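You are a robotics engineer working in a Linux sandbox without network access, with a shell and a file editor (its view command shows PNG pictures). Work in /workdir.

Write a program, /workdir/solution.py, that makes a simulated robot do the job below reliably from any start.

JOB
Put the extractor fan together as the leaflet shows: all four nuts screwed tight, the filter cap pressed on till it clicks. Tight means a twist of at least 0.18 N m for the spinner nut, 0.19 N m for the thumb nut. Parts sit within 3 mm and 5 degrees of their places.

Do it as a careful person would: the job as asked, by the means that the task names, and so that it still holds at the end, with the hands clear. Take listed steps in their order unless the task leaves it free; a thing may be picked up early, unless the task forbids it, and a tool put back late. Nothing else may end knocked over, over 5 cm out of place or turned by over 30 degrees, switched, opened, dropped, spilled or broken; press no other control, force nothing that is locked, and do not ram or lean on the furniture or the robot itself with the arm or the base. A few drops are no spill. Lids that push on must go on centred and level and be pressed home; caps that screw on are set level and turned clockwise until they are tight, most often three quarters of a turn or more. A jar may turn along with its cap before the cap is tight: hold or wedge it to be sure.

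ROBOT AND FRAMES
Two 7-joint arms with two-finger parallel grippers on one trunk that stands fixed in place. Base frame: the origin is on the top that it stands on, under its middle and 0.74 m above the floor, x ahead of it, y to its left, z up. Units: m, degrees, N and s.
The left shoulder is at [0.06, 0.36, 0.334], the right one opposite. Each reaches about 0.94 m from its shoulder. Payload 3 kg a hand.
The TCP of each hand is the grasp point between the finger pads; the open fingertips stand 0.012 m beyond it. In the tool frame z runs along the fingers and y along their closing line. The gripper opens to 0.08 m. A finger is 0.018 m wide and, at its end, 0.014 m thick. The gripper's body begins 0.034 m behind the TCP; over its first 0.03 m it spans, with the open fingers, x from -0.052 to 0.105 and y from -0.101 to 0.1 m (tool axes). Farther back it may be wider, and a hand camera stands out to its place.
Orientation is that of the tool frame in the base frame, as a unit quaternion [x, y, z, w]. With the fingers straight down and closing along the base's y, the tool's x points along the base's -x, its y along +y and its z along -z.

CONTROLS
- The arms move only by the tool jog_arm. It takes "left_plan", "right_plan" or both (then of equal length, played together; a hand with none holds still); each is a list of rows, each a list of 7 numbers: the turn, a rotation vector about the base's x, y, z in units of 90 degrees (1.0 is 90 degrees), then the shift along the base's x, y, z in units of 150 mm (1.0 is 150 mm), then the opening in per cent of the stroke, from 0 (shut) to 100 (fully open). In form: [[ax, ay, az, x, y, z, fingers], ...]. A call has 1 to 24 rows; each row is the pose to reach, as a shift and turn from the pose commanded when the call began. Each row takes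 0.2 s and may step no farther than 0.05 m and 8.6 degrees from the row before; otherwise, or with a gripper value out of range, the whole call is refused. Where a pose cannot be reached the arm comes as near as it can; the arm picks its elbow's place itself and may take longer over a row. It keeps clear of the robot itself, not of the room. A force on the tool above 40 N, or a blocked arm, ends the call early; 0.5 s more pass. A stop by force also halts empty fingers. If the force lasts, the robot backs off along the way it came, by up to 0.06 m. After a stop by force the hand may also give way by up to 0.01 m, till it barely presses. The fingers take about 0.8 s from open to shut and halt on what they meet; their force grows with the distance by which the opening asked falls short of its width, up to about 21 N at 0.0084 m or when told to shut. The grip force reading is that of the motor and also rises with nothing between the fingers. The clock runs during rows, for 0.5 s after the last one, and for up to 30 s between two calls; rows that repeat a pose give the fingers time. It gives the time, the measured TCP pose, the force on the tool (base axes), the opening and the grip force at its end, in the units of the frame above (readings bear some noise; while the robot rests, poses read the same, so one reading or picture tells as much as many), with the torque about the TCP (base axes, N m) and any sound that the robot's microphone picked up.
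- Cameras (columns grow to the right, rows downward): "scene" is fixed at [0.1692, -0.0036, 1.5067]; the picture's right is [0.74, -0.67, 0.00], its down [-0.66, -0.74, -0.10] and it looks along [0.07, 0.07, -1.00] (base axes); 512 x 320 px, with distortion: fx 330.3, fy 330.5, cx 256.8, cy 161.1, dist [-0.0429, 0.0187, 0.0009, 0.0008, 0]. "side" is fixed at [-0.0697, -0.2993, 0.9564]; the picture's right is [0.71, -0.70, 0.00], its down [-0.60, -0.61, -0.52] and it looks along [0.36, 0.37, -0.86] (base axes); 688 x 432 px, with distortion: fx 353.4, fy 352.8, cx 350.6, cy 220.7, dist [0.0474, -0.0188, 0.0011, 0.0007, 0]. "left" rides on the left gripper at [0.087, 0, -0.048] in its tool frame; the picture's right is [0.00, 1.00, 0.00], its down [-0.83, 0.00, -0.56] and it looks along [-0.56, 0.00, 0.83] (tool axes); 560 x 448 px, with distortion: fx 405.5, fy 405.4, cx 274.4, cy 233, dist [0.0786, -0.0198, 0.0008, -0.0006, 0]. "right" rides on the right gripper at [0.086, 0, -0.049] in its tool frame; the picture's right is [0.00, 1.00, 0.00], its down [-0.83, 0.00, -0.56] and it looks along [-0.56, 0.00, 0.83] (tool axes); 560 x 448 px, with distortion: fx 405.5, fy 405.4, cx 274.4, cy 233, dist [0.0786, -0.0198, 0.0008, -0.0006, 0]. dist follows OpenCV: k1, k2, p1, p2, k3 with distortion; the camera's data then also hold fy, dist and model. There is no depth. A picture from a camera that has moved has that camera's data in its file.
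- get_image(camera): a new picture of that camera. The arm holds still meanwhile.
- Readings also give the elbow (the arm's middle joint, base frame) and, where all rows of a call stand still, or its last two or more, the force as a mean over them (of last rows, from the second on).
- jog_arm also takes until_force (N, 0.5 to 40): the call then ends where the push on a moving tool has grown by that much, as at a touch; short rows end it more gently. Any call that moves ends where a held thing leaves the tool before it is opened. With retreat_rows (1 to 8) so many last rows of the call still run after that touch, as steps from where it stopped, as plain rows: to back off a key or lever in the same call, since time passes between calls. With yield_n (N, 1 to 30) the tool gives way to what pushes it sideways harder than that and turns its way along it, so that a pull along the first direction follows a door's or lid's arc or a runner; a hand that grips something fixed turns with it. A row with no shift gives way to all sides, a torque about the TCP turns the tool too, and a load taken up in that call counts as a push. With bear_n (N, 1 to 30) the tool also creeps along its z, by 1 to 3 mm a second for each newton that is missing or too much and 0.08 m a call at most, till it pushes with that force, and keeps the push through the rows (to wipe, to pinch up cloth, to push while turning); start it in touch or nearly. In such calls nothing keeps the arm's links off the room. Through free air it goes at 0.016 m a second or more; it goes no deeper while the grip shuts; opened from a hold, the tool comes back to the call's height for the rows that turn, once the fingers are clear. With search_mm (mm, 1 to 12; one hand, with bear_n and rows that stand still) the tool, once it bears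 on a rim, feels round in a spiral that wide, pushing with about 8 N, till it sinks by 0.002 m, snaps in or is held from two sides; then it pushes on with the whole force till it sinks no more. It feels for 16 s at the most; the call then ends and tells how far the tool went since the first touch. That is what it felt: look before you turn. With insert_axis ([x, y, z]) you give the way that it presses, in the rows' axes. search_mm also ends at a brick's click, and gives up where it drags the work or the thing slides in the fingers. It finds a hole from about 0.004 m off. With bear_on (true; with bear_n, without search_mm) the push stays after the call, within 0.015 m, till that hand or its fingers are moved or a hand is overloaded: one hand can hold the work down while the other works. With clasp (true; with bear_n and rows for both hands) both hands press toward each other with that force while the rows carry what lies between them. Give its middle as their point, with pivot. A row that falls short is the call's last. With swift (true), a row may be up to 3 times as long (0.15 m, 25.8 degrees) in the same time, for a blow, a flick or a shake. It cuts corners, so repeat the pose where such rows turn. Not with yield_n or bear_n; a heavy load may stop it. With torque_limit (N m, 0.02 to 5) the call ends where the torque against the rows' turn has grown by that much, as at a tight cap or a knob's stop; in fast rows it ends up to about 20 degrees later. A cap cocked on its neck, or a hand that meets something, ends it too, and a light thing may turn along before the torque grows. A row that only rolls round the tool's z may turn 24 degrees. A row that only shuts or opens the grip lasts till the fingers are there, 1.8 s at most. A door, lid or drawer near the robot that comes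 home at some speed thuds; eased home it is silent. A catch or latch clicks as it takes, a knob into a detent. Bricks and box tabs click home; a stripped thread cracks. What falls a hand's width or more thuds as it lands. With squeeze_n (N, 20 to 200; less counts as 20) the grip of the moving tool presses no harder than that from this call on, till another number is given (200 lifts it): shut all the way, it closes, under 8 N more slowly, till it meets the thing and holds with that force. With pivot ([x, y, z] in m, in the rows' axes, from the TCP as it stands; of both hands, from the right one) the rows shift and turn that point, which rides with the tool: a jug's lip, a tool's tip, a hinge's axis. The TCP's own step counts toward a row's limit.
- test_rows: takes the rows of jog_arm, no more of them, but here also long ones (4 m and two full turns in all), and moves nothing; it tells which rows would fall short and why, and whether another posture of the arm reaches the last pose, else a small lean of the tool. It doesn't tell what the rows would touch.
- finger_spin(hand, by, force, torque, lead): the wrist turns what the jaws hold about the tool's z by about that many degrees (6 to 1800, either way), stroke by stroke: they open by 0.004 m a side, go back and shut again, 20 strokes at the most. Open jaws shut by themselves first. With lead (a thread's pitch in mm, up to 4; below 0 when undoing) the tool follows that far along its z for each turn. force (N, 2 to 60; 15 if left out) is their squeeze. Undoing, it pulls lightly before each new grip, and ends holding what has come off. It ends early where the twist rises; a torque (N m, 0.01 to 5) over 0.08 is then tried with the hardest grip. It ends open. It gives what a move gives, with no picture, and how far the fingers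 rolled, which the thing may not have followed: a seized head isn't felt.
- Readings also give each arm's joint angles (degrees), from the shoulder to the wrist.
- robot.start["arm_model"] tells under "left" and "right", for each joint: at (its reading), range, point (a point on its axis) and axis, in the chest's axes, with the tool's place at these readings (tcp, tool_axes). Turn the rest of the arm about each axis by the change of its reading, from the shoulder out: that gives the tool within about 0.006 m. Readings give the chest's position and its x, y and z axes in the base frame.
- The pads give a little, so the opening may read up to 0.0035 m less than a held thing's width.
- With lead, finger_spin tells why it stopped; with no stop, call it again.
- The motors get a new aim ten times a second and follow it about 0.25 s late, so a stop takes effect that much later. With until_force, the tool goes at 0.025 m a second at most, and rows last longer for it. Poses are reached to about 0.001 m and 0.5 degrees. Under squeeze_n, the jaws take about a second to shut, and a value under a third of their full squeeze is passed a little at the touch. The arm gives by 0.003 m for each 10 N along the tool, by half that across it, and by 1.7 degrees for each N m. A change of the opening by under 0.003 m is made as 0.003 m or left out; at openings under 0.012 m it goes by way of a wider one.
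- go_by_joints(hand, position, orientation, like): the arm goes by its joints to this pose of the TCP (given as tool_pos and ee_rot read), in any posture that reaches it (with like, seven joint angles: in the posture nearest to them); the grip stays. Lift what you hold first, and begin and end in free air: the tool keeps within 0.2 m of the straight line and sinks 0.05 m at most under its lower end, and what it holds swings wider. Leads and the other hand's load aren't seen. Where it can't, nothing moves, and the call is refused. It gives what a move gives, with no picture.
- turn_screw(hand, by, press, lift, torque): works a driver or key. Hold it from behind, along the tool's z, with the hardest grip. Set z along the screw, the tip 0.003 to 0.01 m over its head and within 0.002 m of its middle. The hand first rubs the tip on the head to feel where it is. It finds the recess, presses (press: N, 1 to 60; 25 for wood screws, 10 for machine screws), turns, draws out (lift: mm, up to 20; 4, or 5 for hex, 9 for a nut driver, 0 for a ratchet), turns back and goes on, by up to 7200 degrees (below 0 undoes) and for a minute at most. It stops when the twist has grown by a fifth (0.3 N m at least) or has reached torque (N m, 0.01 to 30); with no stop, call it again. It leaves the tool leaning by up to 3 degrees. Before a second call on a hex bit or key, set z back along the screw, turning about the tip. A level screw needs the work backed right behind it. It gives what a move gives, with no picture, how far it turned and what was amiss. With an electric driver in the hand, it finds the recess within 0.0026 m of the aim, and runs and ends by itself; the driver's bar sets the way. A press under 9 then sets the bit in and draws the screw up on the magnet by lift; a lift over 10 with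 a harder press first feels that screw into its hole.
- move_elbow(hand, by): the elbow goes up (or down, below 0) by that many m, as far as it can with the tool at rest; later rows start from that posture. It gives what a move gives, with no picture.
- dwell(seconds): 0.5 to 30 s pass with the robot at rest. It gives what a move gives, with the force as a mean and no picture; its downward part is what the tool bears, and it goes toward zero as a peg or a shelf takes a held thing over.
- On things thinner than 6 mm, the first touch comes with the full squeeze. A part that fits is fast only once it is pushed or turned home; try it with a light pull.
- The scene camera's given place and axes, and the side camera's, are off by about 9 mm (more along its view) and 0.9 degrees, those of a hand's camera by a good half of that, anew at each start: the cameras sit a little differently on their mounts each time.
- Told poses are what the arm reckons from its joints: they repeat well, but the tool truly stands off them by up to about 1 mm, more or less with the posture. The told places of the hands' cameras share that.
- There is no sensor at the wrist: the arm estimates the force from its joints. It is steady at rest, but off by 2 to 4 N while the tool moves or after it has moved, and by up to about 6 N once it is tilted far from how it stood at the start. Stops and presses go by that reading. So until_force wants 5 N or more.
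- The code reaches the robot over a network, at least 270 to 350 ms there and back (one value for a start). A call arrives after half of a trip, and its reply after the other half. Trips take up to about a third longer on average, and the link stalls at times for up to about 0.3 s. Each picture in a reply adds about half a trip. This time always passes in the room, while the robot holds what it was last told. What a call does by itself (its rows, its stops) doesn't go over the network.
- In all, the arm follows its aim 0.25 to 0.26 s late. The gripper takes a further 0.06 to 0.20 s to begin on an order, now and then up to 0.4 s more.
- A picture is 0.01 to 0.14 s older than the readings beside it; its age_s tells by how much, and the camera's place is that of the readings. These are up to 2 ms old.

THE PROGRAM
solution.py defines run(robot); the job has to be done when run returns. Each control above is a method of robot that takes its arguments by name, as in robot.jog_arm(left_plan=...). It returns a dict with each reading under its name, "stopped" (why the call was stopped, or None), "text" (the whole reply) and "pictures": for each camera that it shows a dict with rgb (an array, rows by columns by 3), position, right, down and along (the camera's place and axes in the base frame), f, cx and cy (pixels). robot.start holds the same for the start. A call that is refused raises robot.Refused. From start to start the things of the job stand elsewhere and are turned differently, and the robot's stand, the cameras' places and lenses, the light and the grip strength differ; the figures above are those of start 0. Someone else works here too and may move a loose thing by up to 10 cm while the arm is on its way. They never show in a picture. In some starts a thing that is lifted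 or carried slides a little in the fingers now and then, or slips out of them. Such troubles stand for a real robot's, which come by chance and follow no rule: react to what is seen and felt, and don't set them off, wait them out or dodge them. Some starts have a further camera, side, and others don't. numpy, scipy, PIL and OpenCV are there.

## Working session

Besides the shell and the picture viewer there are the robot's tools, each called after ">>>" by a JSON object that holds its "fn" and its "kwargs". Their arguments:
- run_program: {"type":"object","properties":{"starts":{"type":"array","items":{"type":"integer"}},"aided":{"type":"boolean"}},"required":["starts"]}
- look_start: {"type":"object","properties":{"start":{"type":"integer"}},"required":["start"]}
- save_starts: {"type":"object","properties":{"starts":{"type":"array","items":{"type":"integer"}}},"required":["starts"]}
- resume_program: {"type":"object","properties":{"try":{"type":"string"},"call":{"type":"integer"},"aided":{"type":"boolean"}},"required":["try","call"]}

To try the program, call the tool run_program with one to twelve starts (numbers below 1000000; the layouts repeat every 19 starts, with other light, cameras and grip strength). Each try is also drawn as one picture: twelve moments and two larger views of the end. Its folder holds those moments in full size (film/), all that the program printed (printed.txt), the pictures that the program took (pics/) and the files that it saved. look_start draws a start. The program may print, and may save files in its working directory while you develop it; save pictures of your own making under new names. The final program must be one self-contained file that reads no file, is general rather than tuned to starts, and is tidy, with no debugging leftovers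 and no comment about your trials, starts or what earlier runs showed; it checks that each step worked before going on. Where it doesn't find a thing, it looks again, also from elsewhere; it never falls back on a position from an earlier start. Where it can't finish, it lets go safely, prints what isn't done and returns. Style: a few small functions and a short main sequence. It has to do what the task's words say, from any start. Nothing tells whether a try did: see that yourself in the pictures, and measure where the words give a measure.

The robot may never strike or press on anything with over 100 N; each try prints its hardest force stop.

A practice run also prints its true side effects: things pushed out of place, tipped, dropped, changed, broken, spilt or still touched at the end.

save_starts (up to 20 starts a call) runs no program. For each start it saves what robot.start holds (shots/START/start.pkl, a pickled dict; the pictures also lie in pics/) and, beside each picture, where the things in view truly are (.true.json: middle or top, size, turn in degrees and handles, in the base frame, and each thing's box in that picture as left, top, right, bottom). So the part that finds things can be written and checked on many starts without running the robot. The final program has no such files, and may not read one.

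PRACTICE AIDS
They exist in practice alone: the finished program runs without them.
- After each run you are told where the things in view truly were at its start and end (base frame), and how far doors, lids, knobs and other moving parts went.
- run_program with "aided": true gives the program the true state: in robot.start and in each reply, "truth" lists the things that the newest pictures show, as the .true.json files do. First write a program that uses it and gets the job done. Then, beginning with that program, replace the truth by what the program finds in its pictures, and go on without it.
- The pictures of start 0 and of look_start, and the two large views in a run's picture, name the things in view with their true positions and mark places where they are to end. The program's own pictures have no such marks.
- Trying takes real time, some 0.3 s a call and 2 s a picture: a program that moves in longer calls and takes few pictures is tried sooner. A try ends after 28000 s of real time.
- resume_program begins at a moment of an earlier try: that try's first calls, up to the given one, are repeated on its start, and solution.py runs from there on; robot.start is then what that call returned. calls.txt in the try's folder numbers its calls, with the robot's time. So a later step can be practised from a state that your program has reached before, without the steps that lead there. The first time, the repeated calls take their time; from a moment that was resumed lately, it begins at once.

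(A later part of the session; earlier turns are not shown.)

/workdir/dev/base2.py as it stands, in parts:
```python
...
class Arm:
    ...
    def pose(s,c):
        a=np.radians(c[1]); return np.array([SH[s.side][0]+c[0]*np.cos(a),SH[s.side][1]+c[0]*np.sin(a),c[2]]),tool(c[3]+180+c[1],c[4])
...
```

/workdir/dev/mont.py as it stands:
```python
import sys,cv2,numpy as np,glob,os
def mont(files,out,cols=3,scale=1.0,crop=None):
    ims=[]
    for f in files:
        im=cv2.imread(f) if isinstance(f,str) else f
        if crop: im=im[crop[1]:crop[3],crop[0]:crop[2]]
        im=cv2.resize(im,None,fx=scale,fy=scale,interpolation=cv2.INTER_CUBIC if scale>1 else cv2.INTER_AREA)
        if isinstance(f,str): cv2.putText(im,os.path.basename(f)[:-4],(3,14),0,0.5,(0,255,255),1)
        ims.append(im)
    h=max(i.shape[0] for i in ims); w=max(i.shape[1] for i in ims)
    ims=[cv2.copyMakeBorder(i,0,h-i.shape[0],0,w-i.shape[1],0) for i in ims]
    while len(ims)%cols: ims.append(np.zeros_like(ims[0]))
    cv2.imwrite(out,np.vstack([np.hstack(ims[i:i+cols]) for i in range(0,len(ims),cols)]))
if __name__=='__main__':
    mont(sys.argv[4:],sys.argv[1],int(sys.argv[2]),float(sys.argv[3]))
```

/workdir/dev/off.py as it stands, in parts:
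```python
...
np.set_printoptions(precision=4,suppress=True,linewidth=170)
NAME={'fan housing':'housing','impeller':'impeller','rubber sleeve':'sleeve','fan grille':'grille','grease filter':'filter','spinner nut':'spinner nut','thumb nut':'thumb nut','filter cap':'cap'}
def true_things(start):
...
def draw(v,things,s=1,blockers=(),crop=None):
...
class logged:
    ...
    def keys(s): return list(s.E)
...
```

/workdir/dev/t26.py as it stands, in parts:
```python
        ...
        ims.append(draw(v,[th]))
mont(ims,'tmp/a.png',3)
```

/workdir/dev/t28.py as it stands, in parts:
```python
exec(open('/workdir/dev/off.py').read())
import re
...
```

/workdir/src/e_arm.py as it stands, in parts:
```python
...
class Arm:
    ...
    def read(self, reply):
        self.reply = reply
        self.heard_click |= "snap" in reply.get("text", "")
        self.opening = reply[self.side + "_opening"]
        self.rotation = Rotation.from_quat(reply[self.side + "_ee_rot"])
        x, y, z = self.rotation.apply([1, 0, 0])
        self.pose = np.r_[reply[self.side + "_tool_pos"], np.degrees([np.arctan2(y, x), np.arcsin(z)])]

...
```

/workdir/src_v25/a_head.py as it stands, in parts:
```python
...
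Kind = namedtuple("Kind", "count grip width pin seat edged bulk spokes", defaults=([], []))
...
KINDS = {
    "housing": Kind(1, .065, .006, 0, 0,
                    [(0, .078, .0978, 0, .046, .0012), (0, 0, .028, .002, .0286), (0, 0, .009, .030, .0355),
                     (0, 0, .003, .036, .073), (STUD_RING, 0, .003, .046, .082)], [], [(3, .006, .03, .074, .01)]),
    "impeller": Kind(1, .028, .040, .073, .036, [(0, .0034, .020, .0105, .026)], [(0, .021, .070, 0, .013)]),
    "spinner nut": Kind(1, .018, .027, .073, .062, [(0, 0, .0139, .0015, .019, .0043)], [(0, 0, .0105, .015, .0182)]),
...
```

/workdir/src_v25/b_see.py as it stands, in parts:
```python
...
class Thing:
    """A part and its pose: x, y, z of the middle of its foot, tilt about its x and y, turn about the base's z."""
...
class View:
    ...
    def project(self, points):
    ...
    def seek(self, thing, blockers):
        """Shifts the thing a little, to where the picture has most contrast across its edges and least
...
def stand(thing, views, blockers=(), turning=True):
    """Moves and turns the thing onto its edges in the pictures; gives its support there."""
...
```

```bash
cd /workdir; cat > dev/t29.py <<'E'
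exec(open('/workdir/dev/off.py').read())
ims=[]
for s,lo,hi in ((67,443,462),(67,560,590),(75,504,525)):
    V=logged(f'runs/025_start{s}')
    for n in V.keys():
        if lo<n<=hi:
            v=V[n]
            for t in v.e['truth']:
                if t['name']=='thumb nut' and t['tilt']>10:
                    u=v.project(np.array(t['centre'])); print(s,n,t['centre'],t['tilt'],t['yaw'],t['size'],u.round())
                    if 0<u[0]<560 and 0<u[1]<448:
                        im=cv2.getRectSubPix(np.ascontiguousarray(v.shot['rgb'][...,::-1]),(60,60),tuple(map(float,u))); im=cv2.resize(im,None,fx=4,fy=4,interpolation=cv2.INTER_CUBIC)
                        cv2.putText(im,f'{s} {n}',(4,16),0,.6,(0,0,255),2); ims.append(im)
mont(ims,'tmp/a.png',5)
E
python3 dev/t29.py
```

```text
67 446 [0.238, -0.137, 0.013] 90 179.0 [0.026, 0.026, 0.016] [-281. -241.]
67 448 [0.238, -0.137, 0.013] 90 179.0 [0.026, 0.026, 0.016] [-95.  80.]
67 450 [0.238, -0.137, 0.013] 90 179.0 [0.026, 0.026, 0.016] [ 27. 306.]
67 452 [0.238, -0.137, 0.013] 90 179.0 [0.026, 0.026, 0.016] [ 459. -333.]
67 454 [0.238, -0.137, 0.013] 90 179.0 [0.026, 0.026, 0.016] [-151.  -20.]
67 456 [0.238, -0.137, 0.013] 90 179.0 [0.026, 0.026, 0.016] [260. 160.]
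67 458 [0.238, -0.137, 0.013] 90 179.0 [0.026, 0.026, 0.016] [317.  -6.]
67 460 [0.238, -0.137, 0.013] 90 179.0 [0.026, 0.026, 0.016] [428. -19.]
67 462 [0.238, -0.137, 0.013] 90 179.0 [0.026, 0.026, 0.016] [448. 114.]
67 562 [0.238, -0.137, 0.013] 90 179.0 [0.026, 0.026, 0.016] [-277. -242.]
67 564 [0.238, -0.137, 0.013] 90 179.0 [0.026, 0.026, 0.016] [-96.  77.]
67 566 [0.238, -0.137, 0.013] 90 179.0 [0.026, 0.026, 0.016] [ 28. 308.]
67 568 [0.238, -0.137, 0.013] 90 179.0 [0.026, 0.026, 0.016] [ 460. -333.]
67 570 [0.238, -0.137, 0.013] 90 179.0 [0.026, 0.026, 0.016] [-148.  -20.]
67 572 [0.238, -0.137, 0.013] 90 179.0 [0.026, 0.026, 0.016] [262. 160.]
67 574 [0.238, -0.137, 0.013] 90 179.0 [0.026, 0.026, 0.016] [314.  -3.]
67 576 [0.238, -0.137, 0.013] 90 179.0 [0.026, 0.026, 0.016] [427. -22.]
67 578 [0.238, -0.137, 0.013] 90 179.0 [0.026, 0.026, 0.016] [448. 115.]
67 582 [0.238, -0.137, 0.013] 90 179.0 [0.026, 0.026, 0.016] [840. -75.]
67 583 [0.238, -0.137, 0.013] 90 179.0 [0.026, 0.026, 0.016] [840. -75.]
67 587 [0.238, -0.137, 0.013] 90 179.0 [0.026, 0.026, 0.016] [475. 298.]
75 509 [0.153, 0.14, 0.013] 90 -178.0 [0.026, 0.026, 0.016] [  34. -239.]
75 511 [0.153, 0.14, 0.013] 90 -178.0 [0.026, 0.026, 0.016] [ 110. -104.]
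75 513 [0.153, 0.14, 0.013] 90 -178.0 [0.026, 0.026, 0.016] [179. 127.]
75 515 [0.153, 0.14, 0.013] 90 -178.0 [0.026, 0.026, 0.016] [ 539. -277.]
75 517 [0.153, 0.14, 0.013] 90 -178.0 [0.026, 0.026, 0.016] [97. 11.]
75 519 [0.153, 0.14, 0.013] 90 -178.0 [0.026, 0.026, 0.016] [439. 301.]
75 521 [0.153, 0.14, 0.013] 90 -178.0 [0.026, 0.026, 0.016] [543. 115.]
75 523 [0.153, 0.14, 0.013] 90 -178.0 [0.026, 0.026, 0.016] [714. -30.]
75 525 [0.153, 0.14, 0.013] 90 -178.0 [0.026, 0.026, 0.016] [664.  29.]
```

View /workdir/tmp/a.png

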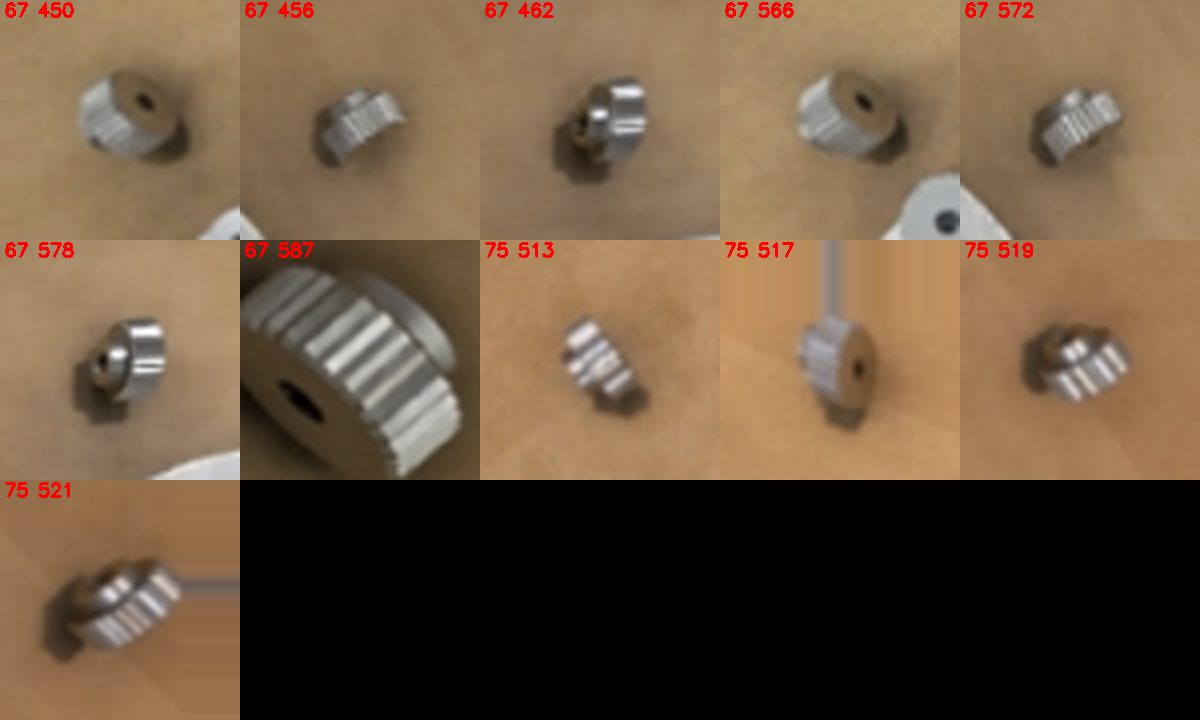

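```bash
cd /workdir; cat dev/slips.py; python3 dev/slips.py 19 | cut -c1-200; cat > dev/t30.py <<'E'
exec(open('/workdir/dev/off.py').read())
ims=[]
V=logged(f'runs/025_start67')
for n in (587,640,694):
    v=V[n]; u=v.project(np.array([0.238,-0.137,0.013]))
    im=cv2.getRectSubPix(np.ascontiguousarray(v.shot['rgb'][...,::-1]),(130,130),tuple(map(float,u))); ims.append(cv2.resize(im,None,fx=4,fy=4,interpolation=cv2.INTER_CUBIC))
mont(ims,'tmp/a.png',3)
E
python3 dev/t30.py
```

```text
import re,glob,numpy as np,sys
tot=0;N=0;carries=0;rows=[]
for d in sorted(glob.glob('/workdir/runs/0*')):
    if int(d.split('/')[-1][:3])<int(sys.argv[1]): continue
    try: L=open(d+'/log.txt').read().split('\n')
    except: continue
    N+=1; hist=[]; bench=None; induced=False
    for i,l in enumerate(L):
        m=re.match(r' *(\d+) +([\d.]+) +\.? *([lr]) (jog_|go_b).*?\[ *([-\d.]+) +([-\d.]+) +([-\d.]+) *\] w ([-\d.]+)',l)
        if 'SETUP' in l: bench=np.array(re.findall(r'[-\d.]+',l.split('SETUP')[1]),float)
        if 'INDUCED' in l: induced=True
        if m: hist.append((float(m[2]),np.array([float(m[k]) for k in (5,6,7)]),float(m[8]),l))
        if 'slipped' in l:
            if induced: induced=False; continue
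            j=len(hist)-2
            while j>0 and not ('until_force' in hist[j][3]): j-=1
            P=np.array([h[1] for h in hist[j+1:]]); dist=np.linalg.norm(np.diff(P,axis=0),axis=1).sum()
            print(d[-11:],l.split('MISHAP the ')[1].split(' slip')[0],f"t+{hist[-1][0]-hist[j+1][0]:.1f} dist {dist:.2f} z {P[-1][2]:.3f} from fan",None if bench is None else round(float(np.linalg.norm(P[-1][:2]-bench)),2),'stop' if 'left the tool' in hist[-1][3] else '')
print(N)
019_start42 grille t+5.5 dist 0.03 z 0.049 from fan 0.58 stop
019_start42 thumb nut t+7.6 dist 0.13 z 0.140 from fan 0.15 stop
021_start52 thumb nut t+5.5 dist 0.25 z 0.037 from fan None stop
021_start52 filter t+5.5 dist 0.20 z 0.195 from fan 0.22 
021_start60 housing t+4.5 dist 0.20 z 0.089 from fan None stop
021_start60 thumb nut t+3.5 dist 0.12 z 0.133 from fan 0.22 stop
021_start60 cap t+5.2 dist 0.26 z 0.140 from fan 0.3 stop
022_start62 thumb nut t+7.5 dist 0.26 z 0.034 from fan None stop
022_start64 grille t+4.6 dist 0.15 z 0.051 from fan 0.53 stop
022_start66 cap t+4.2 dist 0.12 z 0.068 from fan 0.62 stop
022_start67 impeller t+5.0 dist 0.21 z 0.136 from fan 0.11 stop
022_start68 thumb nut t+1.9 dist 0.03 z 0.041 from fan None stop
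022_start68 thumb nut t+2.7 dist 0.03 z 0.042 from fan None stop
022_start68 sleeve t+6.9 dist 0.39 z 0.143 from fan 0.46 stop
022_start69 sleeve t+4.2 dist 0.13 z 0.044 from fan 0.26 stop
022_start70 sleeve t+9.9 dist 0.57 z 0.082 from fan 0.18 stop
022_start71 sleeve t+4.9 dist 0.22 z 0.095 from fan 0.15 stop
023_start65 sleeve t+1.8 dist 0.03 z 0.048 from fan 0.23 stop
024_start66 thumb nut t+4.4 dist 0.16 z 0.041 from fan None stop
024_start69 grille t+1.9 dist 0.03 z 0.052 from fan 0.77 stop
024_start70 thumb nut t+1.4 dist 0.02 z 0.041 from fan None stop
025_start65 sleeve t+9.8 dist 0.59 z 0.111 from fan 0.13 stop
025_start65 thumb nut t+4.2 dist 0.10 z 0.068 from fan 0.16 stop
025_start67 thumb nut t+4.0 dist 0.10 z 0.044 from fan None stop
025_start67 thumb nut t+3.2 dist 0.06 z 0.072 from fan 0.2 stop
025_start67 thumb nut t+4.7 dist 0.18 z 0.042 from fan 0.2 stop
025_start68 filter t+2.7 dist 0.03 z 0.046 from fan None stop
025_start68 thumb nut t+4.4 dist 0.14 z 0.057 from fan None stop
025_start68 impeller t+3.3 dist 0.08 z 0.111 from fan 0.2 stop
025_start71 impeller t+3.2 dist 0.06 z 0.077 from fan 0.23 stop
025_start72 housing t+3.3 dist 0.09 z 0.113 from fan None stop
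025_start75 thumb nut t+4.1 dist 0.14 z 0.041 from fan None stop
025_start75 sleeve t+7.7 dist 0.46 z 0.084 from fan 0.15 stop
025_start75 thumb nut t+3.5 dist 0.07 z 0.071 from fan 0.2 stop
025_start76 cap t+4.3 dist 0.18 z 0.040 from fan 0.41 stop
025_start80 thumb nut t+2.7 dist 0.02 z 0.041 from fan None stop
025_start81 impeller t+3.9 dist 0.11 z 0.127 from fan 0.18 stop
57
```

View /workdir/tmp/a.png

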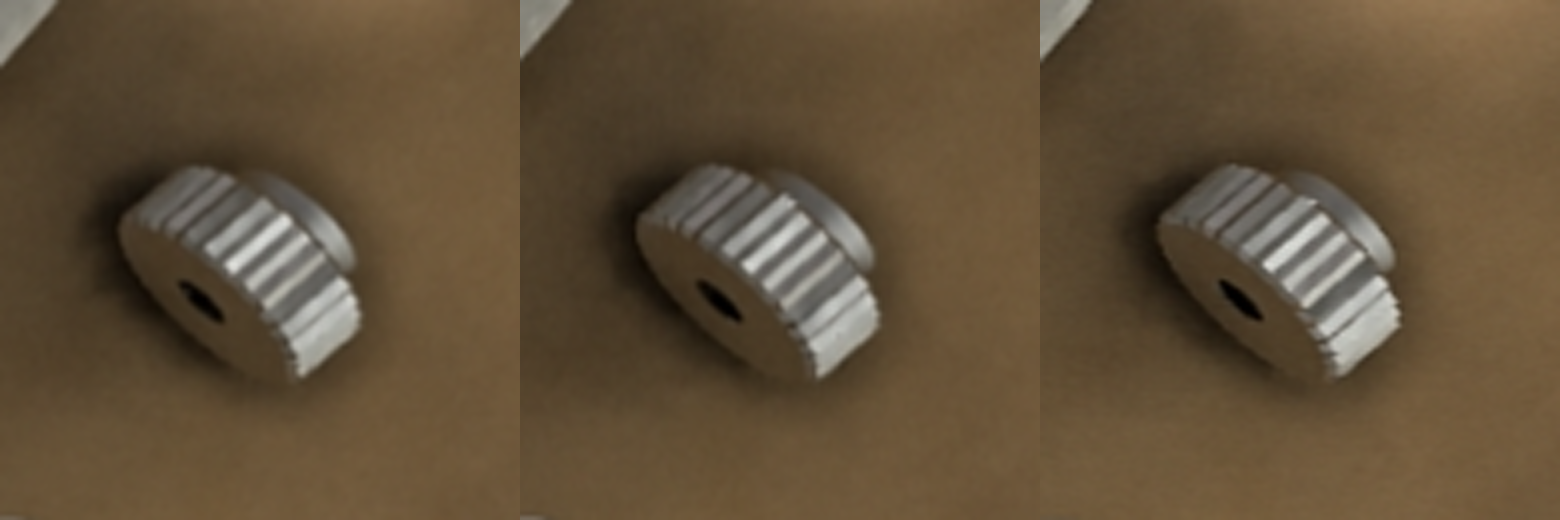

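```bash
cd /workdir; cat > dev/t30.py <<'E'
exec(open('/workdir/dev/off.py').read())
V=logged(f'runs/025_start67'); ims=[]
for r in (.007,.008,.0085,.009,.0095,.010):
    KINDS['thumb nut']=Kind(3,.016,.025,.083,.071,[(0,.003,.0124,.006,.016),(0,.003,r,0,.006)])
    out=[]
    for n in (587,640):
        v=V[n]; G=[Thing('thumb nut',[.238,-.137,.0127,np.pi/2,0,w]) for w in np.radians(range(0,360,15))]
        G.sort(key=lambda g:-v.seek(g,[])); S=[stand(g,[v]) for g in G[:8]]; g=G[np.argmax(S)]
        out.append([(round(np.degrees(x.pose[5])),round(s,2)) for x,s in zip(G,S)])
    print(r,g.pose,out[0],'\n    ',out[1]); ims.append(draw(v,[g],4,crop=130))
mont(ims,'tmp/a.png',3)
E
python3 dev/t30.py
```

```text
0.007 [ 0.2387 -0.1443  0.0127  1.5708  0.      3.1478] [(180, np.float64(0.56)), (2, np.float64(0.41)), (180, np.float64(0.57)), (99, np.float64(0.32)), (137, np.float64(0.31)), (5, np.float64(0.4)), (195, np.float64(0.34)), (361, np.float64(0.41))] 
     [(180, np.float64(0.55)), (1, np.float64(0.41)), (179, np.float64(0.54)), (137, np.float64(0.29)), (200, np.float64(0.29)), (361, np.float64(0.41)), (100, np.float64(0.32)), (252, np.float64(0.32))]
0.008 [ 0.2383 -0.1441  0.0127  1.5708  0.      3.1368] [(180, np.float64(0.53)), (1, np.float64(0.39)), (180, np.float64(0.52)), (139, np.float64(0.3)), (6, np.float64(0.32)), (99, np.float64(0.31)), (361, np.float64(0.4)), (271, np.float64(0.3))] 
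     [(181, np.float64(0.52)), (1, np.float64(0.4)), (139, np.float64(0.28)), (180, np.float64(0.54)), (6, np.float64(0.37)), (361, np.float64(0.39)), (193, np.float64(0.27)), (100, np.float64(0.32))]
0.0085 [ 0.2381 -0.1441  0.0127  1.5708  0.      3.1299] [(1, np.float64(0.38)), (181, np.float64(0.49)), (179, np.float64(0.51)), (361, np.float64(0.38)), (138, np.float64(0.29)), (99, np.float64(0.34)), (269, np.float64(0.3)), (20, np.float64(0.28))] 
     [(1, np.float64(0.39)), (181, np.float64(0.49)), (179, np.float64(0.52)), (139, np.float64(0.27)), (7, np.float64(0.36)), (100, np.float64(0.31)), (326, np.float64(0.26)), (346, np.float64(0.26))]
0.009 [ 0.2384 -0.1441  0.0127  1.5708  0.      3.1424] [(0, np.float64(0.39)), (179, np.float64(0.46)), (180, np.float64(0.47)), (7, np.float64(0.28)), (360, np.float64(0.37)), (138, np.float64(0.28)), (264, np.float64(0.3)), (99, np.float64(0.3))] 
     [(1, np.float64(0.41)), (180, np.float64(0.47)), (180, np.float64(0.48)), (359, np.float64(0.34)), (139, np.float64(0.27)), (8, np.float64(0.35)), (243, np.float64(0.37)), (100, np.float64(0.29))]
0.0095 [ 0.2383 -0.1442  0.0127  1.5708  0.      3.1348] [(1, np.float64(0.41)), (179, np.float64(0.47)), (181, np.float64(0.45)), (360, np.float64(0.4)), (138, np.float64(0.28)), (8, np.float64(0.35)), (98, np.float64(0.3)), (264, np.float64(0.31))] 
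     [(1, np.float64(0.4)), (180, np.float64(0.48)), (181, np.float64(0.44)), (17, np.float64(0.24)), (138, np.float64(0.25)), (248, np.float64(0.3)), (153, np.float64(0.32)), (347, np.float64(0.27))]
0.01 [ 0.2397 -0.1444  0.0127  1.5708  0.      3.1774] [(1, np.float64(0.4)), (177, np.float64(0.46)), (182, np.float64(0.47)), (5, np.float64(0.32)), (99, np.float64(0.3)), (249, np.float64(0.26)), (138, np.float64(0.27)), (192, np.float64(0.36))] 
     [(1, np.float64(0.42)), (182, np.float64(0.47)), (175, np.float64(0.45)), (340, np.float64(0.29)), (138, np.float64(0.25)), (154, np.float64(0.31)), (15, np.float64(0.28)), (191, np.float64(0.36))]
```

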